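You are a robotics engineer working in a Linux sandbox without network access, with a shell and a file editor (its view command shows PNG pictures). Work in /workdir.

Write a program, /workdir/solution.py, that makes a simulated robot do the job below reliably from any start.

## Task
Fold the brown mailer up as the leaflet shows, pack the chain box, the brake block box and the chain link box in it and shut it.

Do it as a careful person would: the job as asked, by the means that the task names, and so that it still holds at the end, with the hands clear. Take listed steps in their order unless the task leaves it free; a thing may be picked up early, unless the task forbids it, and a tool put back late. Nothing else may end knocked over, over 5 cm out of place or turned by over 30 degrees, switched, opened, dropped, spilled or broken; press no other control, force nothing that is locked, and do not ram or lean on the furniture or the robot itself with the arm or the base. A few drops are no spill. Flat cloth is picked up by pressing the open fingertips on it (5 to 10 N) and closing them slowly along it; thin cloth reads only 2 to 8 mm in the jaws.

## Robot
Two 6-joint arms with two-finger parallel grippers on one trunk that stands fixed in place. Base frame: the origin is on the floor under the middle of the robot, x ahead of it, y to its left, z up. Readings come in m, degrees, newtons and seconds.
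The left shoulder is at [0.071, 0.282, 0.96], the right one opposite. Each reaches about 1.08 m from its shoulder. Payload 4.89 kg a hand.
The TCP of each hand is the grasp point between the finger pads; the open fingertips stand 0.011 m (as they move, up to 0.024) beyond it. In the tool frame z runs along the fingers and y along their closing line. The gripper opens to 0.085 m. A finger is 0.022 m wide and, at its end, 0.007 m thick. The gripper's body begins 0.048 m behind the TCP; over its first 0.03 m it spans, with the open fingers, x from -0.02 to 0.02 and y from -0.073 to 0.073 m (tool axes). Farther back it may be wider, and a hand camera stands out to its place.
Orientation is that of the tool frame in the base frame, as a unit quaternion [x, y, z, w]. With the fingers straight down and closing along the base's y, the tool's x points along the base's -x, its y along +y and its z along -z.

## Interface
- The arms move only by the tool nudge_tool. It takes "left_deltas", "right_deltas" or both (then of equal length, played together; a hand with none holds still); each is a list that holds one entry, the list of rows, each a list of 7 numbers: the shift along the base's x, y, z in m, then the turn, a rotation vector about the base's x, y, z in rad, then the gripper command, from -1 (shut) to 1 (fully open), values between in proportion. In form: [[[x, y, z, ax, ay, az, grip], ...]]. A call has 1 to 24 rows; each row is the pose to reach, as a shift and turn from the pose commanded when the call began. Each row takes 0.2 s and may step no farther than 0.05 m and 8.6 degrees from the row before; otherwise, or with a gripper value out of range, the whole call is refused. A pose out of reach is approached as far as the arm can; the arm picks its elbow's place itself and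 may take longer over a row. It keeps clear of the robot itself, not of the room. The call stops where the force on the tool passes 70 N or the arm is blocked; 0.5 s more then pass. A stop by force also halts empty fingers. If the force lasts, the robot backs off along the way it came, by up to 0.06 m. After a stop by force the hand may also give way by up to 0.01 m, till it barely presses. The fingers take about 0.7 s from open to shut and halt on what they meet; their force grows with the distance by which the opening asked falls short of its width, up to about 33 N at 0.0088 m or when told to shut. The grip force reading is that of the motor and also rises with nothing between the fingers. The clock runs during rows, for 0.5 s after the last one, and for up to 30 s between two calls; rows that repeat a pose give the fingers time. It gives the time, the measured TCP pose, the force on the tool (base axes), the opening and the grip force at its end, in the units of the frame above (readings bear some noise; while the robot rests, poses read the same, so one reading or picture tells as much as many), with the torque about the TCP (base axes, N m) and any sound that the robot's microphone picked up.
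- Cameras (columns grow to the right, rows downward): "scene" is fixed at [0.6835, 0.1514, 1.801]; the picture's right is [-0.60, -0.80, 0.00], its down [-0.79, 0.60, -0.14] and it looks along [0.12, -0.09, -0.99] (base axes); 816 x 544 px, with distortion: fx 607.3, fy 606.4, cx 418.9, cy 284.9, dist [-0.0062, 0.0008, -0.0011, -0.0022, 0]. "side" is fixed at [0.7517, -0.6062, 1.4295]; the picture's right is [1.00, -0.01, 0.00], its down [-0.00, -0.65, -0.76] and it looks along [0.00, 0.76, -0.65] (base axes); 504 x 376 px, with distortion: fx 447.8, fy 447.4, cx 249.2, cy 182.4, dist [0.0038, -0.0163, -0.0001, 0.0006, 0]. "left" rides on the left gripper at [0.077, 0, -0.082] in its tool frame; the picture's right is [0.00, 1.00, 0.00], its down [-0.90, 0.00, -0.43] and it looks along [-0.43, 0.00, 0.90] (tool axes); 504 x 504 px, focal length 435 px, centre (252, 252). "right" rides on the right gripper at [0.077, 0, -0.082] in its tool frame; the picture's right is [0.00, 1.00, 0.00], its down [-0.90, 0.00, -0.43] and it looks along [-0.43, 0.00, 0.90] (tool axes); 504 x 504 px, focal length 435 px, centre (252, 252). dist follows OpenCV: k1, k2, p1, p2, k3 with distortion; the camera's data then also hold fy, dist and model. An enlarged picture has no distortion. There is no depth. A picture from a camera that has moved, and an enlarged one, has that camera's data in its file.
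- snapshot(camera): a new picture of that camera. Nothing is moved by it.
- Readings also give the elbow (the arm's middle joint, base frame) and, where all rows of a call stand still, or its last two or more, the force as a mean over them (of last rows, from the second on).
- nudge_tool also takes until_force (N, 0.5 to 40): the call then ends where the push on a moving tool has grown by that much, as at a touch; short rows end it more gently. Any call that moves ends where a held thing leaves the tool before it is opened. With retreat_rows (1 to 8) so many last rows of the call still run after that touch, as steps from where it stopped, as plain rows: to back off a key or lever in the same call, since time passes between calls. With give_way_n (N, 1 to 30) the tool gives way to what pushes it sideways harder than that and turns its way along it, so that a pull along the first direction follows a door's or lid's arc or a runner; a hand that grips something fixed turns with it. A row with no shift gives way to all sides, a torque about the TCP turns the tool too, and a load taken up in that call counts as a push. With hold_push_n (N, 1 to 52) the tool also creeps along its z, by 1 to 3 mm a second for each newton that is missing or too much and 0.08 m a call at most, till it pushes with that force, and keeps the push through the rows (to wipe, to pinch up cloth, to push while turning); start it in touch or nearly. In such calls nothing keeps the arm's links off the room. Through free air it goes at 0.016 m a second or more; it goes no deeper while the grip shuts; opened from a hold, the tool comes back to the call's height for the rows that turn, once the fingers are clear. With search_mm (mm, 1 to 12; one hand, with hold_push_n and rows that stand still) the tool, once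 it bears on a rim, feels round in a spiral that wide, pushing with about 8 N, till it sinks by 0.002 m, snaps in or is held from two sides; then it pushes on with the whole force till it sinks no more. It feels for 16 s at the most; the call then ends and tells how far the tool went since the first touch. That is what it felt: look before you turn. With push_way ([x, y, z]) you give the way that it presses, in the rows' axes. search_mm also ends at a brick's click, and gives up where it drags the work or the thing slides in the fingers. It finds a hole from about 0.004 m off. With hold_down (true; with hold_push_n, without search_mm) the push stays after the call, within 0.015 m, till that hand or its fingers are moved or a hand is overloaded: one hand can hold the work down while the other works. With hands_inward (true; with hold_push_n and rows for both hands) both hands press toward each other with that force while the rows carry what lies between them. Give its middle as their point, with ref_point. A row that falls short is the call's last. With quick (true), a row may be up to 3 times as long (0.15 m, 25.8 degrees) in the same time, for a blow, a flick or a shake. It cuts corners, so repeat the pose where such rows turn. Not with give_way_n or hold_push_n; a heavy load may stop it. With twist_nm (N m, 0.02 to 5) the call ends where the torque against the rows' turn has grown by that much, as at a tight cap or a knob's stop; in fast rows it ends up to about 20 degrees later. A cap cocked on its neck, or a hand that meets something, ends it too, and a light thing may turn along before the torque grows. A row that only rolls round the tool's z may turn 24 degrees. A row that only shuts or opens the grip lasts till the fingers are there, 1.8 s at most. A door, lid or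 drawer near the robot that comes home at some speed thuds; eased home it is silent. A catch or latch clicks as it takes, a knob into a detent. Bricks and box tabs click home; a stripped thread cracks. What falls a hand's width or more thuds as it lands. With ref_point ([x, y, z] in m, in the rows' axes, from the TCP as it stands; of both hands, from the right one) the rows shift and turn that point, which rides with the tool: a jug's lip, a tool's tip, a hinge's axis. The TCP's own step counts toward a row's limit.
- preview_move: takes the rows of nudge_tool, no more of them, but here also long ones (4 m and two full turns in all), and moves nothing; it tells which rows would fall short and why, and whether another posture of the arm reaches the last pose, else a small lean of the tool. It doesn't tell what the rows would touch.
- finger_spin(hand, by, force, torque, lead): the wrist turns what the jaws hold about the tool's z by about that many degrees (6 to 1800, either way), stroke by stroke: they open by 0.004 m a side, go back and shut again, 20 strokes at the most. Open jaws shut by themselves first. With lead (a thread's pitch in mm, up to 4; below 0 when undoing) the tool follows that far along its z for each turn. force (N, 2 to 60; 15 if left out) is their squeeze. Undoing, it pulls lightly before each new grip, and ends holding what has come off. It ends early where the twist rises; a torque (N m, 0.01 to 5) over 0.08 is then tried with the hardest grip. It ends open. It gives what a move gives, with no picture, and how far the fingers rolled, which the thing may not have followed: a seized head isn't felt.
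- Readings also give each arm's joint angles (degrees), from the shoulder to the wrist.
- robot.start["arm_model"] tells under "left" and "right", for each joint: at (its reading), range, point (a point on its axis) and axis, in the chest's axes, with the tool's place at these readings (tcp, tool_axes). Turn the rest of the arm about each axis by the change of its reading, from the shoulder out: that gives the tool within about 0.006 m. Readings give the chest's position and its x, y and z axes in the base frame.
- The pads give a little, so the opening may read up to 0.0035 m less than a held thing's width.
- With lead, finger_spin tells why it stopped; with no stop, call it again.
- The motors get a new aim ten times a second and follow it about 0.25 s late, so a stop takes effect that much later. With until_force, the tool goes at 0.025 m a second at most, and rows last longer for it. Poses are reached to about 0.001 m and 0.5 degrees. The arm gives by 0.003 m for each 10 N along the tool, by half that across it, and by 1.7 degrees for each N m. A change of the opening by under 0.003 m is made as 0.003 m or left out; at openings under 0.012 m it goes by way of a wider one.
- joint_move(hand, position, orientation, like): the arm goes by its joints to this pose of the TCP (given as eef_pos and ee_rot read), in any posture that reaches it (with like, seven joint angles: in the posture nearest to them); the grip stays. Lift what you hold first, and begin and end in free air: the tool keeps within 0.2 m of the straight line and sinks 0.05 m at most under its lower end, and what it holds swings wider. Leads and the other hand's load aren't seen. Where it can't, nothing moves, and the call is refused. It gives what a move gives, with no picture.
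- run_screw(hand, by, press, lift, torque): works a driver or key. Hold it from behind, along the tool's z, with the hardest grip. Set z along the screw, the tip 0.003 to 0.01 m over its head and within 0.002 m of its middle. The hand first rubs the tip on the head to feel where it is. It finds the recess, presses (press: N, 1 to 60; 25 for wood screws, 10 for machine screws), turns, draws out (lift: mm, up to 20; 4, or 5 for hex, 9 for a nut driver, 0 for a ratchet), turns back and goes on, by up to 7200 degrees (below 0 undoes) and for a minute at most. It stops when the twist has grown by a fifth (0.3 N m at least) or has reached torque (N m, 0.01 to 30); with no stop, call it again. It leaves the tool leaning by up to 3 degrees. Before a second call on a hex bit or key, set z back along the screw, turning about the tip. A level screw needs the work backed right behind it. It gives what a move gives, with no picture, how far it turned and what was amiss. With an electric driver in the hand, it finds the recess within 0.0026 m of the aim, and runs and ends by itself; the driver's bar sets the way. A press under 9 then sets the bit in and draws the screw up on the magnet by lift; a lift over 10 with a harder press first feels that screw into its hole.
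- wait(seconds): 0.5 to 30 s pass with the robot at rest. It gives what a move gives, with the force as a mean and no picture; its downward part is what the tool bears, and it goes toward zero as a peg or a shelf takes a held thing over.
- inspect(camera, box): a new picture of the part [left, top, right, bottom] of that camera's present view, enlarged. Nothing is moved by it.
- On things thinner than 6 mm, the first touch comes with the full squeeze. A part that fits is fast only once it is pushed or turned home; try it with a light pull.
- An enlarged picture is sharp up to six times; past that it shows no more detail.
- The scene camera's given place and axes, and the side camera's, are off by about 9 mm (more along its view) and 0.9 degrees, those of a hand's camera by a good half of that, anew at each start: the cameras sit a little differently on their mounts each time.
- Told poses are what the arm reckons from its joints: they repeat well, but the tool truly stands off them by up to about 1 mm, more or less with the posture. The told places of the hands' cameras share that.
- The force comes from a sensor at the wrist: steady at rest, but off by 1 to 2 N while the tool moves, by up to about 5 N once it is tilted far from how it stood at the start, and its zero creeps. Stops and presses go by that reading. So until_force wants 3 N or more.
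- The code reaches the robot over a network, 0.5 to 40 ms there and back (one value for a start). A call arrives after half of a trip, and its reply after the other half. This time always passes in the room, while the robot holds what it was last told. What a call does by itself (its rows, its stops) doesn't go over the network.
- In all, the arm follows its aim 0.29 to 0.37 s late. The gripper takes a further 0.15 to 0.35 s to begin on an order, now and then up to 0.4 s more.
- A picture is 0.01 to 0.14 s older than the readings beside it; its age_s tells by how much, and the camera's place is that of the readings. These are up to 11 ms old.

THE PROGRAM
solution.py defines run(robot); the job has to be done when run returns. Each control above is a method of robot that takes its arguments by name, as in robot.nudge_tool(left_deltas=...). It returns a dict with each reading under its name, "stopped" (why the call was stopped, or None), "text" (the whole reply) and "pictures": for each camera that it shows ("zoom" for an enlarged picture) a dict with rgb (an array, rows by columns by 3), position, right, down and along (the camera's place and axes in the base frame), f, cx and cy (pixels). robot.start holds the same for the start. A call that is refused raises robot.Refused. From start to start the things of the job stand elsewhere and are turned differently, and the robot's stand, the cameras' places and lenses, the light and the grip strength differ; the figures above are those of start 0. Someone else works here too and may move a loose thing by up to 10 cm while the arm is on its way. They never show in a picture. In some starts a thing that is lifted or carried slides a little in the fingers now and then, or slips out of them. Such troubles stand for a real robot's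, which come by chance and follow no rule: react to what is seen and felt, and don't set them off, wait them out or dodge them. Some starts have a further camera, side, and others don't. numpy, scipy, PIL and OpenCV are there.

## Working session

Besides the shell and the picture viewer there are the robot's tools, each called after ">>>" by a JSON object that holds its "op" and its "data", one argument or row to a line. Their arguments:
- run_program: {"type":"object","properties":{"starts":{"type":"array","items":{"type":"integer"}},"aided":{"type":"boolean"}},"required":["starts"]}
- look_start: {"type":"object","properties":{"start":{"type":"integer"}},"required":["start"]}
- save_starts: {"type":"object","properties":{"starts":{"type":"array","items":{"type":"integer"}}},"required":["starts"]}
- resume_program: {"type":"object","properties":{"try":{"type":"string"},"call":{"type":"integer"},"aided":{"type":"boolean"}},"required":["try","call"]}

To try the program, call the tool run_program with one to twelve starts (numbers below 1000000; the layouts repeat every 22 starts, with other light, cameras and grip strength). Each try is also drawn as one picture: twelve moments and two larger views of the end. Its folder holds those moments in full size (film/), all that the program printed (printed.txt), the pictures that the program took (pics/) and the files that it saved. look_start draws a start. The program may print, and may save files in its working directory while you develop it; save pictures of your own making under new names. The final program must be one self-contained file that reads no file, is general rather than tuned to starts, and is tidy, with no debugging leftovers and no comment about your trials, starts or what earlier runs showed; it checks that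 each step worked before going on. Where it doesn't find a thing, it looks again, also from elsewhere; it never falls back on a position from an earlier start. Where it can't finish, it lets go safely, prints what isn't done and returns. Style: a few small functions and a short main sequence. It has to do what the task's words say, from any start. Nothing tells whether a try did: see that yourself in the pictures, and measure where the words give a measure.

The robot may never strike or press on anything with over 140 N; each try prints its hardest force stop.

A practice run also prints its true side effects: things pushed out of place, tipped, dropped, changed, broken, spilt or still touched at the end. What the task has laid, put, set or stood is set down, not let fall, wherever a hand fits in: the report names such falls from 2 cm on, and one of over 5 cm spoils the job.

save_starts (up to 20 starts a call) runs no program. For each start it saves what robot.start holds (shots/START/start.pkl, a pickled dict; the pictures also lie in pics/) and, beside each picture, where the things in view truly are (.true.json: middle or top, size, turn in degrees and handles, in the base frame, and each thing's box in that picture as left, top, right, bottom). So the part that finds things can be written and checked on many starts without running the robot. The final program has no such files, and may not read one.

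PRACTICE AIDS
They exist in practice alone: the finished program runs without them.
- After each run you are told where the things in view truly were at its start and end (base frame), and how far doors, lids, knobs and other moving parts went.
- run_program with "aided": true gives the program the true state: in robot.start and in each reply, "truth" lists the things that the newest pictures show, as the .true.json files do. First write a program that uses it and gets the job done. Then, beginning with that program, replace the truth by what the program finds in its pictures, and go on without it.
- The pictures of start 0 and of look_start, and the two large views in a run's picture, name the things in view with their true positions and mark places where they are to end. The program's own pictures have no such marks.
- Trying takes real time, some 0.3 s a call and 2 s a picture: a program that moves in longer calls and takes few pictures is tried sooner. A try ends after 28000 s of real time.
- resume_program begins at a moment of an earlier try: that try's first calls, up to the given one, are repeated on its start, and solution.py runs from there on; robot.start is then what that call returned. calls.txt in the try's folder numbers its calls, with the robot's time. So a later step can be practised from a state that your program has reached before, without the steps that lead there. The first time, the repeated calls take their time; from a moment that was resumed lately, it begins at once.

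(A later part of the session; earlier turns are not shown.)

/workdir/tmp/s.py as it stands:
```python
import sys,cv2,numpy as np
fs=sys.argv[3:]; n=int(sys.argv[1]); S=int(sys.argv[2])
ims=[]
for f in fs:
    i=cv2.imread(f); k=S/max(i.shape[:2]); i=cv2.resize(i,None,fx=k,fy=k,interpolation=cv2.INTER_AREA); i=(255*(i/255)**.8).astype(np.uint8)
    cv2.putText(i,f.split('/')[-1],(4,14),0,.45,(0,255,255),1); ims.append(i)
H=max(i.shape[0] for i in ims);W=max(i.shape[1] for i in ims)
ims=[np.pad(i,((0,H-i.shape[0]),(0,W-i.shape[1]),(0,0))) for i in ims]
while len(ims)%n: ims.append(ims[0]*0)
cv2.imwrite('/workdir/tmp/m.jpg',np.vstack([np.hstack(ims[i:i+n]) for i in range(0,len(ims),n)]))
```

>>> {"op": "resume_program", "data": {
  "try": "095_start148",
  "call": 88,
  "aided": true
}}

```text
start 148: the program ran to its end; ended at 190 s after 6 calls; force stops 0; side effects: mailer is still touched; picture: runs/097_start148/film.png
truly, at the start (base frame, m): brown mailer middle [0.792, 0.215, 0.741], turned -79.0 degrees; chain box middle [0.753, -0.108, 0.758], turned 14.0 degrees; brown mailer inside top [0.796, 0.216, 0.743], turned -79.0 degrees; brake block box middle [0.776, -0.193, 0.758], turned 9.0 degrees; chain link box middle [0.784, -0.278, 0.757], turned 16.0 degrees; brown mailer left front ear middle [0.68, 0.311, 0.741], turned to -0.0 degrees (shut 90.0, open 0.0); brown mailer left wall top middle [0.76, 0.382, 0.741], turned to 0.0 degrees (shut 90.0, open 0.0); brown mailer left inner wall middle [0.753, 0.42, 0.741], turned to 0.0 degrees (shut 90.0, open 0.0); brown mailer left outer wall middle [0.768, 0.343, 0.741], turned to -0.0 degrees (shut 90.0, open 0.0); brown mailer front wall middle [0.7, 0.198, 0.741], turned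 to 0.0 degrees (shut 90.0, open 0.0); brown mailer left back ear middle [0.86, 0.345, 0.741], turned to 0.0 degrees (shut 90.0, open 0.0); order board middle [0.771, -0.194, 0.744], turned 12.0 degrees; brown mailer back wall middle [0.883, 0.232, 0.741], turned to -0.0 degrees (shut 90.0, open 0.0); brown mailer right front ear middle [0.723, 0.085, 0.741], turned to -0.0 degrees (shut 90.0, open 0.0); brown mailer left lid wing middle [0.952, 0.356, 0.741], turned to 0.0 degrees (shut 90.0, open 0.0)
truly, at the end (base frame, m): brown mailer middle [0.724, 0.214, 0.741], turned -91.0 degrees; chain box middle [0.753, -0.108, 0.758], turned 14.0 degrees; brown mailer inside top [0.728, 0.214, 0.743], turned -91.0 degrees; brake block box middle [0.776, -0.193, 0.758], turned 9.0 degrees; chain link box middle [0.784, -0.278, 0.757], turned 16.0 degrees; brown mailer back wall middle [0.806, 0.212, 0.768], turned to 46.4 degrees (shut 90.0, open 0.0); brown mailer front wall middle [0.657, 0.215, 0.776], turned to 73.6 degrees (shut 90.0, open 0.0); brown mailer right back ear middle [0.802, 0.096, 0.767], turned to 0.0 degrees (shut 90.0, open 0.0); brown mailer right outer wall middle [0.721, 0.084, 0.741], turned to 0.0 degrees (shut 90.0, open 0.0); brown mailer right front ear middle [0.654, 0.1, 0.775], turned to -0.9 degrees (shut 90.0, open 0.0); brown mailer left back ear middle [0.789, 0.302, 0.784], turned to 89.7 degrees (shut 90.0, open 0.0); brown mailer right wall top middle [0.72, 0.044, 0.742], turned to 0.0 degrees (shut 90.0, open 0.0); brown mailer left front ear middle [0.684, 0.304, 0.782], turned to 91.7 degrees (shut 90.0, open 0.0); brown mailer lid middle [0.868, 0.21, 0.835], turned to 0.5 degrees (shut 90.0, open 0.0); brown mailer right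 lid wing middle [0.865, 0.101, 0.834], turned to 0.0 degrees (shut 90.0, open 0.0); brown mailer left outer wall middle [0.727, 0.344, 0.741], turned to -0.0 degrees (shut 90.0, open 0.0)
truly, parts that move: brown mailer left front ear turns from 90 (shut) to 0 (open) degrees: -0 at the start, -5.7 to 166 on the way, 91.7 at the end; brown mailer left wall top turns from 90 (shut) to 0 (open) degrees: 0 at the start, 0 to 9.4 on the way, 8.8 at the end; brown mailer left inner wall turns from 90 (shut) to 0 (open) degrees: 0 at the start, 0 to 149.6 on the way, 88.6 at the end; brown mailer left outer wall turns from 90 (shut) to 0 (open) degrees: -0 at the start, -0 to 0.1 on the way, -0 at the end; brown mailer front wall turns from 90 (shut) to 0 (open) degrees: 0 at the start, 0 to 137.8 on the way, 73.6 at the end; brown mailer left back ear turns from 90 (shut) to 0 (open) degrees: 0 at the start, 0 to 163.2 on the way, 89.7 at the end; brown mailer back wall turns from 90 (shut) to 0 (open) degrees: -0 at the start, -0 to 53.6 on the way, 46.4 at the end; brown mailer right front ear turns from 90 (shut) to 0 (open) degrees: -0 at the start, -5.7 to -0 on the way, -0.9 at the end
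[724. 214.  -1.] {'bw': 46.4, 'fw': 73.6, 'rbe': 0.0, 'row': 0.0, 'rfe': -0.9, 'lbe': 89.7, 'rwt': 0.0, 'lfe': 91.7, 'l': 0.5, 'rw': 0.0, 'low': -0.0}
chain box [  34.6 -321.4   18. ] 15.0 0
brake block box [  59.1 -406.    18. ] 10.0 0
chain link box [  68.6 -490.9   17. ] 17.0 0
left [-89.  114.2 323.6] [-0.2  0.6 -0.4] 0.0
right [ 23.4 -20.5   4.8] [ 0.3 -0.1 29.7] 0.0
```

>>> {"op": "resume_program", "data": {
  "try": "095_start148",
  "call": 104,
  "aided": true
}}

```text
start 148: the program ran to its end; ended at 222 s after 6 calls; force stops 0; side effects: mailer is still touched; picture: runs/098_start148/film.png
truly, at the start (base frame, m): brown mailer middle [0.792, 0.215, 0.741], turned -79.0 degrees; chain box middle [0.753, -0.108, 0.758], turned 14.0 degrees; brown mailer inside top [0.796, 0.216, 0.743], turned -79.0 degrees; brake block box middle [0.776, -0.193, 0.758], turned 9.0 degrees; chain link box middle [0.784, -0.278, 0.757], turned 16.0 degrees; brown mailer left front ear middle [0.68, 0.311, 0.741], turned to -0.0 degrees (shut 90.0, open 0.0); brown mailer left wall top middle [0.76, 0.382, 0.741], turned to 0.0 degrees (shut 90.0, open 0.0); brown mailer left inner wall middle [0.753, 0.42, 0.741], turned to 0.0 degrees (shut 90.0, open 0.0); brown mailer left outer wall middle [0.768, 0.343, 0.741], turned to -0.0 degrees (shut 90.0, open 0.0); brown mailer front wall middle [0.7, 0.198, 0.741], turned to 0.0 degrees (shut 90.0, open 0.0); brown mailer left back ear middle [0.86, 0.345, 0.741], turned to 0.0 degrees (shut 90.0, open 0.0); order board middle [0.771, -0.194, 0.744], turned 12.0 degrees; brown mailer back wall middle [0.883, 0.232, 0.741], turned to -0.0 degrees (shut 90.0, open 0.0); brown mailer right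 front ear middle [0.723, 0.085, 0.741], turned to -0.0 degrees (shut 90.0, open 0.0); brown mailer left lid wing middle [0.952, 0.356, 0.741], turned to 0.0 degrees (shut 90.0, open 0.0)
truly, at the end (base frame, m): brown mailer middle [0.722, 0.213, 0.741], turned -92.0 degrees; chain box middle [0.753, -0.108, 0.758], turned 14.0 degrees; brown mailer inside top [0.726, 0.213, 0.743], turned -92.0 degrees; brake block box middle [0.776, -0.193, 0.758], turned 9.0 degrees; chain link box middle [0.784, -0.278, 0.757], turned 16.0 degrees; brown mailer front wall middle [0.655, 0.214, 0.776], turned to 73.5 degrees (shut 90.0, open 0.0); brown mailer back wall middle [0.804, 0.21, 0.768], turned to 46.5 degrees (shut 90.0, open 0.0); brown mailer left front ear middle [0.682, 0.303, 0.782], turned to 91.7 degrees (shut 90.0, open 0.0); brown mailer left back ear middle [0.787, 0.301, 0.784], turned to 89.7 degrees (shut 90.0, open 0.0); brown mailer left outer wall middle [0.726, 0.343, 0.742], turned to 0.0 degrees (shut 90.0, open 0.0); brown mailer right front ear middle [0.677, 0.124, 0.782], turned to 91.1 degrees (shut 90.0, open 0.0); brown mailer right outer wall middle [0.719, 0.083, 0.741], turned to 0.0 degrees (shut 90.0, open 0.0); brown mailer right back ear middle [0.8, 0.095, 0.767], turned to 0.0 degrees (shut 90.0, open 0.0); brown mailer left wall top middle [0.727, 0.382, 0.742], turned to 1.4 degrees (shut 90.0, open 0.0); brown mailer left inner wall middle [0.727, 0.386, 0.778], turned to 88.6 degrees (shut 90.0, open 0.0); brown mailer lid middle [0.866, 0.209, 0.835], turned to 0.4 degrees (shut 90.0, open 0.0)
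truly, parts that move: brown mailer left front ear turns from 90 (shut) to 0 (open) degrees: -0 at the start, -0 to 91.7 on the way, 91.7 at the end; brown mailer left wall top turns from 90 (shut) to 0 (open) degrees: 0 at the start, 0 to 1.4 on the way, 1.4 at the end; brown mailer left inner wall turns from 90 (shut) to 0 (open) degrees: 0 at the start, 0 to 88.6 on the way, 88.6 at the end; brown mailer left outer wall turns from 90 (shut) to 0 (open) degrees: -0 at the start, -0 to -0 on the way, 0 at the end; brown mailer front wall turns from 90 (shut) to 0 (open) degrees: 0 at the start, 0 to 73.6 on the way, 73.5 at the end; brown mailer left back ear turns from 90 (shut) to 0 (open) degrees: 0 at the start, 0 to 89.7 on the way, 89.7 at the end; brown mailer back wall turns from 90 (shut) to 0 (open) degrees: -0 at the start, -0 to 46.5 on the way, 46.5 at the end; brown mailer right front ear turns from 90 (shut) to 0 (open) degrees: -0 at the start, -0.9 to 164.9 on the way, 91.1 at the end
[722. 213.  -2.] {'fw': 73.5, 'bw': 46.5, 'lfe': 91.7, 'lbe': 89.7, 'low': 0.0, 'rfe': 91.1, 'row': 0.0, 'rbe': 0.0, 'lwt': 1.4, 'liw': 88.6, 'l': 0.4}
chain box [  42.2 -319.7   18. ] 16.0 0
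brake block box [  68.1 -403.9   18. ] 11.0 0
chain link box [  79.1 -488.5   17. ] 18.0 0
left [0.7 8.2 2.8] [-0.4  0.2 29.1] 0.0
right [ -90.2 -116.   323.3] [ 0.5 -1.6  0. ] 0.0
```

```bash
cd /workdir && cp tmp/final_d.py solution.py; cat > tmp/bw.py <<'E'
import glob,re
for f in sorted(glob.glob('runs/09*/log.txt')+glob.glob('runs/08*/log.txt')):
    st={}; out=[]; k=0
    for l in open(f):
        for a,b in re.findall(r' (\w+)=(-?\d+)(?= |$)',l): st[a]=int(b)
        if 'fold_ear:8' in l:
            k+=1; out.append(f"[{st.get('bw') if k%2==0 else st.get('fw')} {st.get(['rbe','lfe','lbe','rfe'][k%4])}")
        if 'fold_ear:7' in l: out.append(f"{st.get('bw') if k%2 else st.get('fw')}")
        if 'fold_ear:11' in l: out.append(f"]{st.get('bw') if k%2==0 else st.get('fw')}  ")
    if k>=4: print(f[5:-8],*out)
E
python3 tmp/bw.py | tail -45; cat res.py; sed -n 1,80p src/b_model.py
```

```text
080_start108 82 [75 165 ]74   55 [48 165 ]48   74 [74 164 ]74   51 [49 162 ]49  
080_start110 81 [73 164 ]73   55 [50 162 ]50   73 [74 166 ]74   51 [50 162 ]50  
080_start67 81 [74 162 ]74   56 [50 164 ]50   74 [74 165 ]73   51 [50 164 ]50  
080_start68 82 [73 164 ]73   54 [50 163 ]50   73 [75 164 ]74   50 [51 164 ]51  
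080_start71 82 [74 165 ]74   54 [50 163 ]50   74 [74 166 ]74   51 [51 163 ]51  
080_start72 81 [74 164 ]73   54 [51 162 ]50   73 [74 165 ]74   51 [50 164 ]50  
080_start76 81 [74 165 ]74   55 [51 163 ]51   74 [74 163 ]74   51 [51 162 ]51  
082_start112 81 [73 165 ]73   53 [48 163 ]48   73 [73 165 ]73   51 [51 162 ]51  
082_start123 82 [74 163 ]74   54 [49 163 ]49   74 [74 162 ]74   50 [50 163 ]50  
093_start124 82 [75 163 ]74   55 [51 164 ]51   74 [75 162 ]75   51 [51 163 ]51  
093_start125 81 [73 165 ]73   55 [51 163 ]51   73 [73 165 ]73   51 [51 162 ]51  
093_start126 81 [73 164 ]73   55 [50 162 ]50   73 [74 164 ]74   51 [50 163 ]50  
093_start127 83 [75 165 ]75   52 [49 167 ]49   75 [75 165 ]75   50 [50 162 ]50  
093_start128 82 [74 164 ]74   55 [50 163 ]50   74 [74 163 ]74   51 [51 165 ]51  
093_start129 82 [74 163 ]74   54 [50 165 ]50   74 [74 162 ]74   50 [51 166 ]50  
093_start130 81 [74 162 ]73   54 [50 164 ]50   73 [74 164 ]74   51 [50 162 ]50  
093_start131 82 [74 166 ]74   55 [50 164 ]50   74 [74 163 ]74   51 [50 162 ]50  
093_start132 81 [73 163 ]73   54 [50 164 ]50   73 [74 164 ]74   51 [51 164 ]50  
093_start133 82 [74 164 ]74   56 [50 163 ]50   74 [74 166 ]74   51 [50 162 ]50  
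093_start134 82 [74 165 ]74   54 [49 163 ]49   74 [74 164 ]74   51 [50 162 ]50  
093_start135 82 [74 163 ]74   54 [50 166 ]50   74 [75 164 ]75   50 [50 164 ]50  
"""res.py RUN CALL 'bearing hands' 'statements': build solution.py to resume RUN at CALL (a nudge call) with the Rig's state"""
import sys,glob,pickle,subprocess
run,call,bearing,code=sys.argv[1],int(sys.argv[2]),sys.argv[3].split(),sys.argv[4]
E={}
for f in sorted(glob.glob(f'/workdir/runs/{run}/v_*_look.pkl')):
    d=pickle.load(open(f,'rb')); E.update({c:e.tolist() for c,_,e in d['views']})
    if int(f.split('/v_')[1][:3])<=call: last=d
pose,folds=last['fit']
subprocess.run(['sh','/workdir/mk.sh','dev'])
open("/workdir/solution.py","a").write(open("/workdir/drop.py").read()+f'''
def run(robot):
    robot.start['pictures']={{c:robot.snapshot(camera=c)['pictures'][c] for c in ('scene','left','right')}}
    rig=Rig(robot); rig.pose=vec(*{pose.tolist()}); rig.folds={ {k:float(v) for k,v in folds.items()} }
    rig.errors={{c:vec(*e) for c,e in {E}.items()}}; rig.bearing=set({bearing})
    for h in rig.bearing: rig.gap[h]=0
    if rig.folds.get('right wall top',0)>60: rig.loose-={{'front wall','back wall'}}
    try:
        {code}
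    except (Failed,robot.Refused) as e: print('FAILED',e)
    let_go(rig)
''')
# -------------------------------------------------------- the mailer's shape

def die_cut():
    """The flat blank's panels as name: (parent, way outward, crease's place, outline)."""
    half_tuck = [(238, 77), (282.5, 77), (291, 75.3), (298, 70.6), (302.8, 63.4), (304.5, 55)]
    ear = np.array([(57.5, 90), (126, 90), (124, 117), (110, 141), (62, 141), (58, 137)])
    wing = np.array([(131, 82), (134.5, 100), (142, 113), (156, 128), (178, 145), (209, 145), (231.5, 82)])
    inner = np.array([(-53.5, 173.1), (53.5, 173.1), (50.5, 242), (-50.5, 242)])
    panels = {
        'floor': (None, EX, 0, rectangle(-56.5, 56.5, -93.3, 93.3)),
        'front wall': ('floor', -EX, 56.5, rectangle(-127.5, -56.5, -90, 90)),
        'back wall': ('floor', EX, 56.5, rectangle(56.5, 129.6, -90, 90)),
        'lid': ('back wall', EX, 129.6, rectangle(129.6, 238, -82, 82)),
        'tuck flap': ('lid', EX, 238, np.array(half_tuck + [(x, -y) for x, y in half_tuck[::-1]]))}
    for side, s in SIDE.items():
        panels.update({
            f'{side} front ear': ('front wall', s * EY, 90, ear * (-1, s)),
            f'{side} back ear': ('back wall', s * EY, 90, ear * (1, s)),
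            f'{side} wing': ('lid', s * EY, 82, wing * (1, s)),
            f'{side} outer wall': ('floor', s * EY, 93.3, rectangle(-57.5, 57.5, s * 93.3, s * 166.3)),
            f'{side} wall top': (f'{side} outer wall', s * EY, 166.3,
                                 rectangle(-53.5, 53.5, s * 166.3, s * 173.1)),
            f'{side} inner wall': (f'{side} wall top', s * EY, 173.1, inner * (1, s))})
    return panels


CARD = 3.0
PANELS = die_cut()
SLOTS = [rectangle(x - 11.5, x + 11.5, y - 2.3, y + 2.3) for x in (-29.5, 29.5) for y in (-86, 86)]


def blank_rim(step):
    """Points and normals along the flat blank's outline."""
    points, normals = map(np.vstack, zip(*(rim(p[3], CARD, step) for p in PANELS.values())))
    free = ~np.any([within(p[3], points + 5 * normals) for p in PANELS.values()], 0)
    return points[free], normals[free]


def folded(folds):
    """Each panel's rotation and shift from where it lies in the flat blank."""
    moves = {None: (np.eye(3), np.zeros(3))}
    for name, (parent, way, crease, _) in PANELS.items():
        rotation, shift = moves[parent]
        fold = turn(np.cross(way, EZ), folds.get(name, 0)).as_matrix()
        pivot = way * crease + EZ * CARD / 2
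        moves[name] = rotation @ fold, rotation @ (pivot - fold @ pivot) + shift
    return moves


def panel_edges(name):
    """Middles and directions of short pieces of a panel's edges, and the crease that each lies on."""
    outlines = [PANELS[name][3]] + (SLOTS if name == 'floor' else [])
    middles, normals = map(np.vstack, zip(*(rim(o, z, 12) for o in outlines for z in (0, CARD))))
    creases = np.full(len(middles), -1)
    for i, (other, (parent, way, crease, outline)) in enumerate(PANELS.items()):
        if parent and name in (other, parent):
            creases[(abs(middles @ way - crease) < .1) & within(outline, middles, 1)] = i
    middles -= normals * ((creases >= 0) * middles[:, 2] / 2)[:, None]
    return middles, np.cross(EZ, normals), creases


EDGES = {name: panel_edges(name) for name in PANELS}


def visible_edges(moves, folds, eye):
    """The pieces of cut edges and of bent creases that no panel hides from the eye."""
    shown = np.array([abs(folds.get(name, 0)) > 25 for name in PANELS] + [True])
    pieces = [(middles[shown[creases]] @ moves[name][0].T + moves[name][1], ways[shown[creases]] @ moves[name][0].T)
              for name, (middles, ways, creases) in EDGES.items()]
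    middles, ways = map(np.vstack, zip(*pieces))
    for name, (*_, outline) in PANELS.items():
        rotation, shift = moves[name]
        near, far = (middles - shift) @ rotation, (eye - shift) @ rotation
        part = (CARD / 2 - near[:, 2]) / (far[2] - near[:, 2] + 1e-9)
        hidden = (part > 0) & (part < 1) & within(outline, near + part[:, None] * (far - near))
        middles, ways = middles[~hidden], ways[~hidden]
    return middles, ways


BOARD = 9.0
```

```bash
cd /workdir && sed -n 195,215p runs/095_start149/calls.txt | tr '\n' ';'; echo; ./G 093_start127 | grep -n -A12 "slide_box:2" | head -30; ls runs/095_start149/film; P=runs/095_start149; python3 tmp/s.py 2 560 $P/pics/{240_left,241_zoom}.png $(ls $P/film/* | tail -2)
```

```text
195 418.7 s nudge_tool;196 420.3 s nudge_tool;197 422.1 s nudge_tool;198 423.7 s nudge_tool;199 426.3 s nudge_tool;200 427.1 s nudge_tool;201 428.7 s nudge_tool;202 430.3 s nudge_tool;203 433.6 s nudge_tool;204 433.6 s snapshot;205 433.6 s inspect;206 437.9 s nudge_tool;207 444.1 s nudge_tool;208 446.1 s nudge_tool;209 447.7 s nudge_tool;210 449.7 s nudge_tool;211 453.3 s nudge_tool;212 455.3 s nudge_tool;213 457.5 s nudge_tool;214 459.5 s nudge_tool;215 461.5 s nudge_tool;
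166:201 slide_box:2 R(-6,-92,42) F(0,-1,3) o9.6 M=-8,-3,0
167-202 slide_box:3 R(-6,-147,42) F(1,1,3) o9.6 M=-8,-58,0
168-203 slide_box:5 R(-6,-91,42) F(-3,-1,16) o9.6 M=-8,-2,0
169-  fit 0.37 liw+4 lwt-4
170-207 clamp:3 L(-25,90,51) o29.5 M=-1,1,0
171-208 pinches:2 L(-25,90,50) o9.6 liw=87
172-209 grip_wall:3 L(-25,90,50) F(-5,0,14) o9.6
173-210 unclamp:2 R(-45,-140,115) o24.4 fw=90 rwt=92
174-  fit 0.37 lwt-4
175-214 park:2 R(-227,-630,300) M=0,1,-1
176-  scene cb 1.39 [-0.5  2.5  1. ]
177-  search cb [-0.5  2.5  1. ]
178-216 close_in:3 R(31,-298,108) o72.5
00_0s.png
01_22s.png
02_32s.png
03_52s.png
04_81s.png
05_115s.png
06_151s.png
07_192s.png
08_241s.png
09_311s.png
10_392s.png
11_462s.png
```

View /workdir/tmp/m.jpg

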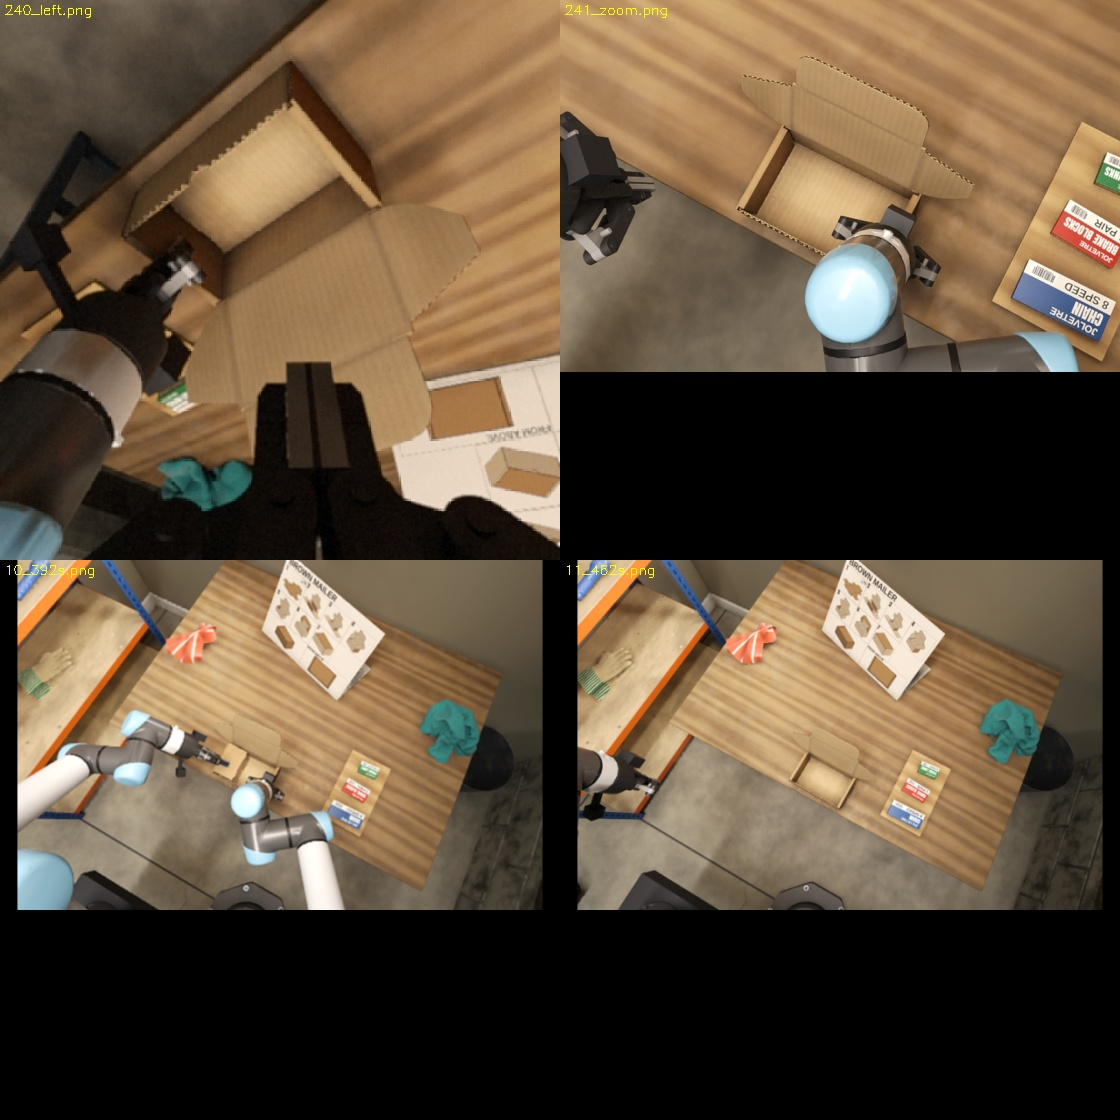

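```bash
cd /workdir && cp tmp/peek.py solution.py && echo "    print([l for l in robot.start['text'].split('\n') if not l.startswith(('truth','right_','chest'))], robot.start['stopped'])" >> solution.py
```

```text
(no output)
```

>>> {"op": "resume_program", "data": {
  "try": "095_start149",
  "call": 207,
  "aided": true
}}

```text
start 149: the program ran to its end; ended at 444 s after 6 calls; force stops 0; side effects: mailer right side is still touched; mailer right inner is still touched; mailer left side is still touched; mailer front is still touched; picture: runs/099_start149/film.png
truly, at the start (base frame, m): brown mailer middle [0.748, 0.27, 0.741], turned -97.0 degrees; chain box middle [0.705, -0.097, 0.758], turned 91.0 degrees; brown mailer inside top [0.752, 0.27, 0.743], turned -97.0 degrees; brake block box middle [0.793, -0.093, 0.758], turned 86.0 degrees; chain link box middle [0.878, -0.103, 0.757], turned 93.0 degrees; brown mailer front wall middle [0.656, 0.282, 0.741], turned to 0.0 degrees (shut 90.0, open 0.0); brown mailer left front ear middle [0.672, 0.397, 0.741], turned to -0.0 degrees (shut 90.0, open 0.0); brown mailer right front ear middle [0.643, 0.168, 0.741], turned to -0.0 degrees (shut 90.0, open 0.0); brown mailer left outer wall middle [0.765, 0.399, 0.741], turned to -0.0 degrees (shut 90.0, open 0.0); brown mailer right outer wall middle [0.732, 0.142, 0.741], turned to -0.0 degrees (shut 90.0, open 0.0); brown mailer left wall top middle [0.77, 0.439, 0.741], turned to 0.0 degrees (shut 90.0, open 0.0); brown mailer right wall top middle [0.726, 0.102, 0.741], turned to 0.0 degrees (shut 90.0, open 0.0); order board middle [0.793, -0.098, 0.744], turned 89.0 degrees; brown mailer back wall middle [0.841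, 0.258, 0.741], turned to -0.0 degrees (shut 90.0, open 0.0); brown mailer right inner wall middle [0.721, 0.063, 0.741], turned to 0.0 degrees (shut 90.0, open 0.0); brown mailer left inner wall middle [0.775, 0.478, 0.741], turned to 0.0 degrees (shut 90.0, open 0.0)
truly, at the end (base frame, m): brown mailer middle [0.676, 0.207, 0.741], turned -91.0 degrees; chain box middle [0.705, -0.097, 0.758], turned 91.0 degrees; brown mailer inside top [0.68, 0.207, 0.743], turned -91.0 degrees; brake block box middle [0.793, -0.093, 0.758], turned 86.0 degrees; chain link box middle [0.878, -0.103, 0.757], turned 93.0 degrees; brown mailer right wall top middle [0.674, 0.117, 0.814], turned to 92.5 degrees (shut 90.0, open 0.0); brown mailer right outer wall middle [0.674, 0.114, 0.778], turned to 89.7 degrees (shut 90.0, open 0.0); brown mailer right inner wall middle [0.674, 0.121, 0.778], turned to 87.8 degrees (shut 90.0, open 0.0); brown mailer right front ear middle [0.642, 0.118, 0.777], turned to 89.5 degrees (shut 90.0, open 0.0); brown mailer left front ear middle [0.647, 0.298, 0.777], turned to 89.6 degrees (shut 90.0, open 0.0); brown mailer right back ear middle [0.705, 0.117, 0.777], turned to 89.5 degrees (shut 90.0, open 0.0); brown mailer left wall top middle [0.678, 0.297, 0.814], turned to 93.6 degrees (shut 90.0, open 0.0); brown mailer left inner wall middle [0.678, 0.294, 0.778], turned to 85.9 degrees (shut 90.0, open 0.0); brown mailer left outer wall middle [0.679, 0.301, 0.778], turned to 90.0 degrees (shut 90.0, open 0.0); brown mailer left back ear middle [0.71, 0.297, 0.777], turned to 89.6 degrees (shut 90.0, open 0.0); brown mailer front wall middle [0.62, 0.209, 0.778], turned to 89.8 degrees (shut 90.0, open 0.0)
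truly, parts that move: brown mailer front wall turns from 90 (shut) to 0 (open) degrees: 0 at the start, -4.1 to 137 on the way, 89.8 at the end; brown mailer left front ear turns from 90 (shut) to 0 (open) degrees: -0 at the start, -4.3 to 164.3 on the way, 89.6 at the end; brown mailer right front ear turns from 90 (shut) to 0 (open) degrees: -0 at the start, -4.3 to 164.9 on the way, 89.5 at the end; brown mailer left outer wall turns from 90 (shut) to 0 (open) degrees: -0 at the start, -0 to 90.4 on the way, 90 at the end; brown mailer right outer wall turns from 90 (shut) to 0 (open) degrees: -0 at the start, -0 to 90.4 on the way, 89.7 at the end; brown mailer left wall top turns from 90 (shut) to 0 (open) degrees: 0 at the start, -0.3 to 94.8 on the way, 93.6 at the end; brown mailer right wall top turns from 90 (shut) to 0 (open) degrees: 0 at the start, -0.3 to 93.6 on the way, 92.5 at the end; brown mailer back wall turns from 90 (shut) to 0 (open) degrees: -0 at the start, -1 to 130 on the way, 89.3 at the end
[676. 207.  -1.] {'rwt': 92.5, 'row': 89.7, 'riw': 87.8, 'rfe': 89.5, 'lfe': 89.6, 'rbe': 89.5, 'lwt': 93.6, 'liw': 85.9, 'low': 90.0, 'lbe': 89.6, 'fw': 89.8}
chain box [  34.3 -303.4   18. ] 92.0 0
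brake block box [ 122.2 -297.9   18. ] 87.0 0
chain link box [ 207.4 -306.4   17. ] 94.0 0
left [-33.2  87.4  54. ] [ 2.4 -4.6  8.8] 34.8
right [  0.9 -90.2  40.6] [-0.6  5.2 16. ] 10.0
['time: 444.1', 'left_eef_pos: [0.631, 0.2947, 0.8129]', 'left_ee_rot: [-0.012, 0.953, 0.002, 0.302]', 'left_ft_force: [2.3, -4.6, 8.8]', 'left_mean force: [2.48, -4.75, 8.72]', 'left_torque: [-0.05, 0.07, 0.11]', 'left_opening: 0.0348', 'left_grip_force: 20.2', 'left_joint angles: [-0.8, 31.2, 0.0, 129.7, 196.1, 90.2, 0.6]', 'left_elbow: [0.2801, 0.4159, 1.3228]', "left joints allow a turn about the tool's z of: [170.0, -170.0]"] None
```

>>> {"op": "resume_program", "data": {
  "try": "095_start149",
  "call": 206,
  "aided": true
}}

```text
start 149: the program ran to its end; ended at 438 s after 6 calls; force stops 0; side effects: mailer right side is still touched; mailer right inner is still touched; mailer front is still touched; picture: runs/100_start149/film.png
truly, at the start (base frame, m): brown mailer middle [0.748, 0.27, 0.741], turned -97.0 degrees; chain box middle [0.705, -0.097, 0.758], turned 91.0 degrees; brown mailer inside top [0.752, 0.27, 0.743], turned -97.0 degrees; brake block box middle [0.793, -0.093, 0.758], turned 86.0 degrees; chain link box middle [0.878, -0.103, 0.757], turned 93.0 degrees; brown mailer front wall middle [0.656, 0.282, 0.741], turned to 0.0 degrees (shut 90.0, open 0.0); brown mailer left front ear middle [0.672, 0.397, 0.741], turned to -0.0 degrees (shut 90.0, open 0.0); brown mailer right front ear middle [0.643, 0.168, 0.741], turned to -0.0 degrees (shut 90.0, open 0.0); brown mailer left outer wall middle [0.765, 0.399, 0.741], turned to -0.0 degrees (shut 90.0, open 0.0); brown mailer right outer wall middle [0.732, 0.142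, 0.741], turned to -0.0 degrees (shut 90.0, open 0.0); brown mailer left wall top middle [0.77, 0.439, 0.741], turned to 0.0 degrees (shut 90.0, open 0.0); brown mailer right wall top middle [0.726, 0.102, 0.741], turned to 0.0 degrees (shut 90.0, open 0.0); order board middle [0.793, -0.098, 0.744], turned 89.0 degrees; brown mailer back wall middle [0.841, 0.258, 0.741], turned to -0.0 degrees (shut 90.0, open 0.0); brown mailer right inner wall middle [0.721, 0.063, 0.741], turned to 0.0 degrees (shut 90.0, open 0.0); brown mailer left inner wall middle [0.775, 0.478, 0.741], turned to 0.0 degrees (shut 90.0, open 0.0)
truly, at the end (base frame, m): brown mailer middle [0.676, 0.207, 0.741], turned -92.0 degrees; chain box middle [0.705, -0.097, 0.758], turned 91.0 degrees; brown mailer inside top [0.68, 0.207, 0.743], turned -92.0 degrees; brake block box middle [0.793, -0.093, 0.758], turned 86.0 degrees; chain link box middle [0.878, -0.103, 0.757], turned 93.0 degrees; brown mailer right wall top middle [0.674, 0.117, 0.814], turned to 92.5 degrees (shut 90.0, open 0.0); brown mailer right outer wall middle [0.674, 0.114, 0.778], turned to 89.7 degrees (shut 90.0, open 0.0); brown mailer right inner wall middle [0.674, 0.121, 0.778], turned to 87.8 degrees (shut 90.0, open 0.0); brown mailer right front ear middle [0.643, 0.118, 0.777], turned to 89.5 degrees (shut 90.0, open 0.0); brown mailer left front ear middle [0.647, 0.298, 0.777], turned to 89.5 degrees (shut 90.0, open 0.0); brown mailer right back ear middle [0.705, 0.117, 0.777], turned to 89.5 degrees (shut 90.0, open 0.0); brown mailer left wall top middle [0.679, 0.298, 0.814], turned to 93.6 degrees (shut 90.0, open 0.0); brown mailer left inner wall middle [0.679, 0.294, 0.778], turned to 85.8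 degrees (shut 90.0, open 0.0); brown mailer left outer wall middle [0.679, 0.301, 0.778], turned to 89.6 degrees (shut 90.0, open 0.0); brown mailer left back ear middle [0.71, 0.297, 0.777], turned to 89.5 degrees (shut 90.0, open 0.0); brown mailer front wall middle [0.62, 0.209, 0.778], turned to 90.0 degrees (shut 90.0, open 0.0)
truly, parts that move: brown mailer front wall turns from 90 (shut) to 0 (open) degrees: 0 at the start, -4.1 to 137 on the way, 90 at the end; brown mailer left front ear turns from 90 (shut) to 0 (open) degrees: -0 at the start, -4.3 to 164.3 on the way, 89.5 at the end; brown mailer right front ear turns from 90 (shut) to 0 (open) degrees: -0 at the start, -4.3 to 164.9 on the way, 89.5 at the end; brown mailer left outer wall turns from 90 (shut) to 0 (open) degrees: -0 at the start, -0 to 90.4 on the way, 89.6 at the end; brown mailer right outer wall turns from 90 (shut) to 0 (open) degrees: -0 at the start, -0 to 90.4 on the way, 89.7 at the end; brown mailer left wall top turns from 90 (shut) to 0 (open) degrees: 0 at the start, -0.3 to 94.8 on the way, 93.6 at the end; brown mailer right wall top turns from 90 (shut) to 0 (open) degrees: 0 at the start, -0.3 to 93.6 on the way, 92.5 at the end; brown mailer back wall turns from 90 (shut) to 0 (open) degrees: -0 at the start, -1 to 130 on the way, 89.3 at the end
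[676. 207.  -2.] {'rwt': 92.5, 'row': 89.7, 'riw': 87.8, 'rfe': 89.5, 'lfe': 89.5, 'rbe': 89.5, 'lwt': 93.6, 'liw': 85.8, 'low': 89.6, 'lbe': 89.5, 'fw': 90.0}
chain box [  39.6 -302.8   18. ] 93.0 0
brake block box [ 127.4 -295.7   18. ] 88.0 0
chain link box [ 212.7 -302.8   17. ] 95.0 0
left [-34.8  86.1  55.7] [ 5.3 -5.2 10.7] 35.5
right [  2.5 -90.3  40.4] [-1.4  5.2 17.2] 10.0
['time: 437.9', 'left_eef_pos: [0.6309, 0.2941, 0.8146]', 'left_ee_rot: [-0.012, 0.953, -0.001, 0.302]', 'left_ft_force: [5.1, -5.4, 10.7]', 'left_torque: [-0.06, 0.11, -0.07]', 'left_opening: 0.0355', 'left_grip_force: 4.5', 'left_joint angles: [-0.9, 30.9, 0.0, 129.8, 195.9, 89.7, 0.5]', 'left_elbow: [0.278, 0.4169, 1.3253]', "left joints allow a turn about the tool's z of: [170.0, -170.0]"] None
```

```bash
cd /workdir && ls runs/095_start149 runs/095_start149/pics | grep -v json | tr '\n' ' '; cat src/c_vision.py
```

```text
runs/095_start149: calls.txt film film.png pics printed.txt solution.py  runs/095_start149/pics: 000_left.png 000_right.png 000_scene.png 000_side.png 002_scene.png 003_zoom.png 005_left.png 008_left.png 010_left.png 013_left.png 017_right.png 019_right.png 023_scene.png 025_scene.png 027_scene.png 029_scene.png 041_left.png 042_zoom.png 062_left.png 063_zoom.png 075_left.png 076_zoom.png 084_left.png 085_zoom.png 093_left.png 094_zoom.png 107_left.png 108_zoom.png 117_right.png 118_zoom.png 125_right.png 127_zoom.png 134_right.png 135_zoom.png 147_right.png 148_zoom.png 151_right.png 152_zoom.png 159_right.png 160_zoom.png 166_right.png 167_zoom.png 178_right.png 179_zoom.png 202_left.png 203_zoom.png 212_left.png 213_zoom.png 240_left.png 241_zoom.png # ------------------------------------------------------------------ vision

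class View:
    """A picture with its camera; error is how that camera is off its given place."""

    def __init__(self, camera, data, error, gap=None):
        self.camera, self.data, self.error = camera, data, error
        self.rgb = np.asarray(data['rgb'], np.float32)
        self.shade = np.log(cv2.GaussianBlur(self.rgb.mean(2), (0, 0), .8) + 12)
        if gap is not None:
            rows, columns = np.indices(self.shade.shape)
            fingers = rows > np.where(abs(abs(columns - data['cx']) - 1.8 * gap) < 65, 265, 355)
            self.shade[fingers] = np.nan
        self.slope = np.dstack(np.gradient(self.shade)[::-1])

    def stand(self):
        axes = np.array([self.data[k] for k in ('right', 'down', 'along')], float).T
        position = 1000 * np.asarray(self.data['position']) + axes @ self.error[:3]
        return position, axes @ Rot.from_rotvec(np.radians(self.error[3:])).as_matrix()

    def project(self, points):
        position, axes = self.stand()
        local = (points - position) @ axes
        x, y = np.moveaxis(local[..., :2] / np.maximum(local[..., 2:], 1), -1, 0)
        if self.data.get('dist') is not None:
            k1, k2, p1, p2, k3 = self.data['dist']
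            r = x * x + y * y
            grow = 1 + r * (k1 + r * (k2 + r * k3))
            x, y = (x * grow + 2 * p1 * x * y + p2 * (r + 2 * x * x),
                    y * grow + 2 * p2 * x * y + p1 * (r + 2 * y * y))
        return np.stack([self.data['cx'] + self.data['f'] * x,
                         self.data['cy'] + self.data.get('fy', self.data['f']) * y], -1) - .5

    def sample(self, image, points):
        """The image's values at a grid of base points; NaN outside the picture."""
        pixels = self.project(points).astype(np.float32)
        return cv2.remap(image, pixels, None, cv2.INTER_LINEAR, borderValue=(np.nan,) * 3)


def table_grid(x0, x1, y0, y1, step, height):
    """Level grid of base points; x grows along its columns and y along its rows."""
    x, y = np.meshgrid(np.arange(x0, x1, step), np.arange(y0, y1, step))
    return np.dstack([x, y, np.full(x.shape, TABLE + height)])


def slopes(image, faint):
    """Gradient of an image, its length levelled off toward 1 above faint."""
    slope = np.nan_to_num(np.dstack(np.gradient(image)[::-1]))
    return (slope / np.sqrt((slope ** 2).sum(2, keepdims=True) + faint ** 2)).astype(np.float32)


def best_fit(grid, field, stencil, yaws):
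    """Slide and turn a stencil, which gives points and their weights for a yaw, over a field on the grid."""
    step, found = grid[0, 1, 0] - grid[0, 0, 0], []
    for yaw in yaws:
        points, weights = stencil(yaw)
        cells = np.rint(turn(EZ, yaw).apply(points)[:, :2] / step).astype(int)
        left, top = cells.min(0)
        image = np.zeros((*(np.ptp(cells, axis=0)[::-1] + 1), field.shape[2]), np.float32)
        np.add.at(image, (cells[:, 1] - top, cells[:, 0] - left), weights)
        _, score, _, (column, row) = cv2.minMaxLoc(cv2.matchTemplate(field, image, cv2.TM_CCORR))
        found.append((score, (*grid[row - top, column - left, :2], yaw)))
    score, pose = max(found)
    return np.array(pose), score


def find_blank(view, near=None):
    """Pose of the pale flat blank, near a given one or anywhere on the table, and how well it matches."""
    points, normals = blank_rim(4)
    (x0, y0), (x1, y1), yaws = (200, -600), (1350, 900), range(-180, 180, 2)
    if near is not None:
        outline = place(near, points)[:, :2]
        (x0, y0), (x1, y1), yaws = outline.min(0) - 70, outline.max(0) + 70, near[2] + np.arange(-5, 6)
    grid = table_grid(x0, x1, y0, y1, 4, CARD)
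    shade = view.sample(cv2.GaussianBlur(view.shade, (0, 0), 1), grid)
    return best_fit(grid, slopes(cv2.GaussianBlur(shade, (0, 0), 1), .03),
                    lambda yaw: (points, -turn(EZ, yaw).apply(normals)[:, :2] / len(points)), yaws)


def find_carton(view, name, level, middle, radius, step):
    """Pose of a carton that lies at this level near the middle, and how well its colour and outline match."""
    (length, width, height), colour = CARTONS[name]
    x, y, reach = *middle[:2], radius + length / 2 + 45
    grid = table_grid(x - reach, x + reach, y - reach, y + reach, step, level + height)
    red, green, blue = np.moveaxis(np.log(view.sample(cv2.GaussianBlur(view.rgb, (0, 0), .8), grid) + 12), 2, 0)
    tint = {'red': np.minimum(red + blue - 2 * green, red - blue),
            'green': np.minimum(green - red + .1, green - blue),
            'blue': np.minimum(blue - red, 2 * (blue - green))}[colour]
    across, along = np.moveaxis(slopes(cv2.GaussianBlur(red - blue, (0, 0), .8), .04 * step), 2, 0)
    field = np.dstack([across ** 2, along ** 2, 2 * across * along, np.nan_to_num(np.clip(tint / .15 - .4, 0, 1))])
    outline = rectangle(-length / 2, length / 2, -width / 2, width / 2)
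    edge, normals = rim(outline, 0, step)
    area = table_grid(-90, 90, -60, 60, step, 0).reshape(-1, 3)
    area = area[within(outline, area, 24)]
    face, ring = within(outline, area), ~within(outline, area, 10)
    weights = np.zeros((len(edge) + len(area), 4))
    weights[len(edge):, 3] = face / face.sum() - 2 * ring / ring.sum()

    def stencil(yaw):
        a, b, _ = turn(EZ, yaw).apply(normals).T
        weights[:len(edge), :3] = np.column_stack([a * a, b * b, a * b]) / len(edge)
        return np.vstack([edge, area]), weights

    return best_fit(grid, field, stencil, np.arange(0, 180, step + 1))


def trace(view, points, normals, span):
    """Pixels where the picture darkens most along the normals, and which of them are clear."""
    offsets = np.linspace(-span, span, 81)
    shade = view.sample(view.shade, points[:, None] + offsets[:, None] * normals[:, None])
    size = np.linalg.norm(view.project(points + normals) - view.project(points), axis=1) * span / 40
    drop = -cv2.GaussianBlur(np.gradient(shade, axis=1), (41, 1), .6 / np.median(size)) / size[:, None]
    peak = np.nan_to_num(drop).argmax(1)
    clear = (drop.max(1) > .03) & (peak % 80 > 0)
    return view.project(points + offsets[peak, None] * normals), clear


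def calibrate(views, rough):
    """Fit the cameras' errors and the flat blank's pose together to its outline; gives the pose."""
    points, normals = blank_rim(4)
    points = points + 1.2 * normals  # blur makes a pale thing look larger
    found = [(view, *find_blank(view, rough)) for view in views]
    pose = np.median([own for _, own, _ in found], 0)
    poses = {view: own for view, own, _ in found if (abs(own - pose) < (70, 70, 8)).all()}
    need({view.camera for view in poses} >= {'scene', *HANDS} and len(poses) >= len(views) - 2,
         'the cameras do not agree on where the blank lies')
    errors = {view.camera: view.error for view in poses}

    def misfit(values):
        terms = []
        for (camera, error), value in zip(errors.items(), values[3:].reshape(-1, 6)):
            error[:] = value
            terms.append(value / (4, 4, 8, .4, .4, .4) * (2 if camera in HANDS else 1))
        for view, pixels, across, clear in traces:
            terms.append(((view.project(place(values[:3], points[clear])) - pixels) * across).sum(1))
        return np.concatenate(terms)

    for span, scale in ((9, 4), (5, 1), (3, .5)):
        traces = []
        for view, own in poses.items():
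            edge, outward = place(own, points), turn(EZ, own[2]).apply(normals)
            pixels, clear = trace(view, edge, outward, span)
            along = unit(view.project(edge + np.cross(EZ, outward)) - view.project(edge))
            traces.append((view, pixels[clear], along[clear, ::-1] * (1, -1), clear))
        values = np.concatenate([pose, *errors.values()])
        for loss in ('soft_l1', 'cauchy'):
            values = least_squares(misfit, values, loss=loss, f_scale=scale, x_scale='jac').x
        misfit(values)
        pose = values[:3]
        poses = dict.fromkeys(poses, pose)
    return pose


def contrast(view, middles, ways):
    """How plainly each piece of edge shows in the picture: above 0 if it does, below 0 if not."""
    pixels = view.project(middles)
    step = view.project(middles + 2.5 * ways) - pixels
    slope = sum(cv2.remap(view.slope, (pixels + k * step).astype(np.float32), None, cv2.INTER_LINEAR,
                          borderValue=(np.nan,) * 2) for k in range(-2, 3)) / 5
    across = abs((slope * unit(step + 1e-9)[..., ::-1] * (1, -1)).sum(-1))
    return np.nan_to_num(across / np.hypot(np.linalg.norm(slope, axis=-1), .04)) ** 2 - .2 * np.isfinite(across)


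def shares(view, middles, ways):
    """Weights by which pieces that fall on the same line in the picture count as one."""
    pixels = view.project(middles + np.linspace(-4.8, 4.8, 5)[:, None, None] * ways)
    size = view.data['f'] / np.linalg.norm(middles.mean(0) - view.stand()[0])
    tree = cKDTree(pixels.reshape(-1, 2) / size)
    near = cKDTree(pixels[2] / size).sparse_distance_matrix(tree, 3.6, output_type='ndarray')
    return 1.67 / np.maximum(1.67, np.bincount(near['i'], 1 - near['v'] / 3.6))


def match(views, pose, folds, offsets=np.zeros((1, 3)), changed=()):
    """How much of the folded mailer's edges the views show, for each offset from the pose and with changed folds."""
    moves, total = folded(folds | dict(changed)), 0
    for view in views:
        middles, ways = visible_edges(moves, folds, unplace(pose, view.stand()[0]))
        middles, ways = place(pose, middles), turn(EZ, pose[2]).apply(ways)
        weights = shares(view, middles, ways) * (1.5 if view.camera in HANDS else .9)
        total += contrast(view, middles + offsets[:, None], ways) @ weights
    return total


def fit_pose(views, pose, folds, span, step, turns):
    offsets = table_grid(-span, span + .1, -span, span + .1, step, -TABLE).reshape(-1, 3)
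    scores = np.array([match(views, pose + EZ * yaw, folds, offsets) for yaw in turns])
    i, j = np.unravel_index(scores.argmax(), scores.shape)
    return pose + offsets[j] + EZ * turns[i]


def fit_fold(views, pose, folds, name, angles):
    """The best of the angles for one crease; without evidence it stays near the expected one."""
    def score(angle):
        return match(views, pose, folds, changed={name: angle})[0] - min(1.5, abs(angle - folds[name]) / 8)

    return max(angles, key=score)


def fit_mailer(views, pose, folds, loose, unsure, span):
    """Fit the mailer's pose and its loose folds; the unsure ones are searched over their whole range."""
    folds = dict(folds)
    pose = fit_pose(views, pose, folds, span, 2.5, np.linspace(-.25, .25, span // 5 * 2 + 1) * span)
    for name in unsure:
        folds[name] = fit_fold(views, pose, folds, name, np.arange(-36, 110, 1.5))
    for step in (1.2, .5):
        for name in loose:
            folds[name] = fit_fold(views, pose, folds, name, folds[name] + step * np.arange(-5, 6))
        pose = fit_pose(views, pose, folds, 4 * step, step, step * np.arange(-1.5, 2, .5))
    return pose, folds


def clarity(views, pose, folds):
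    """How plainly the edges show where they should be; those along X or those along Y, whichever show less."""
    shown, lengthwise = [], []
    for view in views:
        middles, ways = visible_edges(folded(folds), folds, unplace(pose, view.stand()[0]))
        values = contrast(view, place(pose, middles)[None], turn(EZ, pose[2]).apply(ways))[0]
        shown.extend(values[values != 0])
        lengthwise.extend(abs(ways[values != 0, 1]) < .7)
    return min(np.mean(shown, where=np.equal(lengthwise, kind)) for kind in (True, False))


def find_table_edge(view, y):
    """The x of the table's front edge near y, where the grey floor gives way to wood."""
    grid = table_grid(450, 800, y - 400, y + 250, 1, 0)[::10]
    warmth = view.sample(view.rgb[..., 0] - view.rgb[..., 2], grid)
    rise = np.nan_to_num(np.gradient(cv2.GaussianBlur(warmth, (15, 1), 2), axis=1))
    return grid[0, np.median(rise, 0).argmax(), 0]
```

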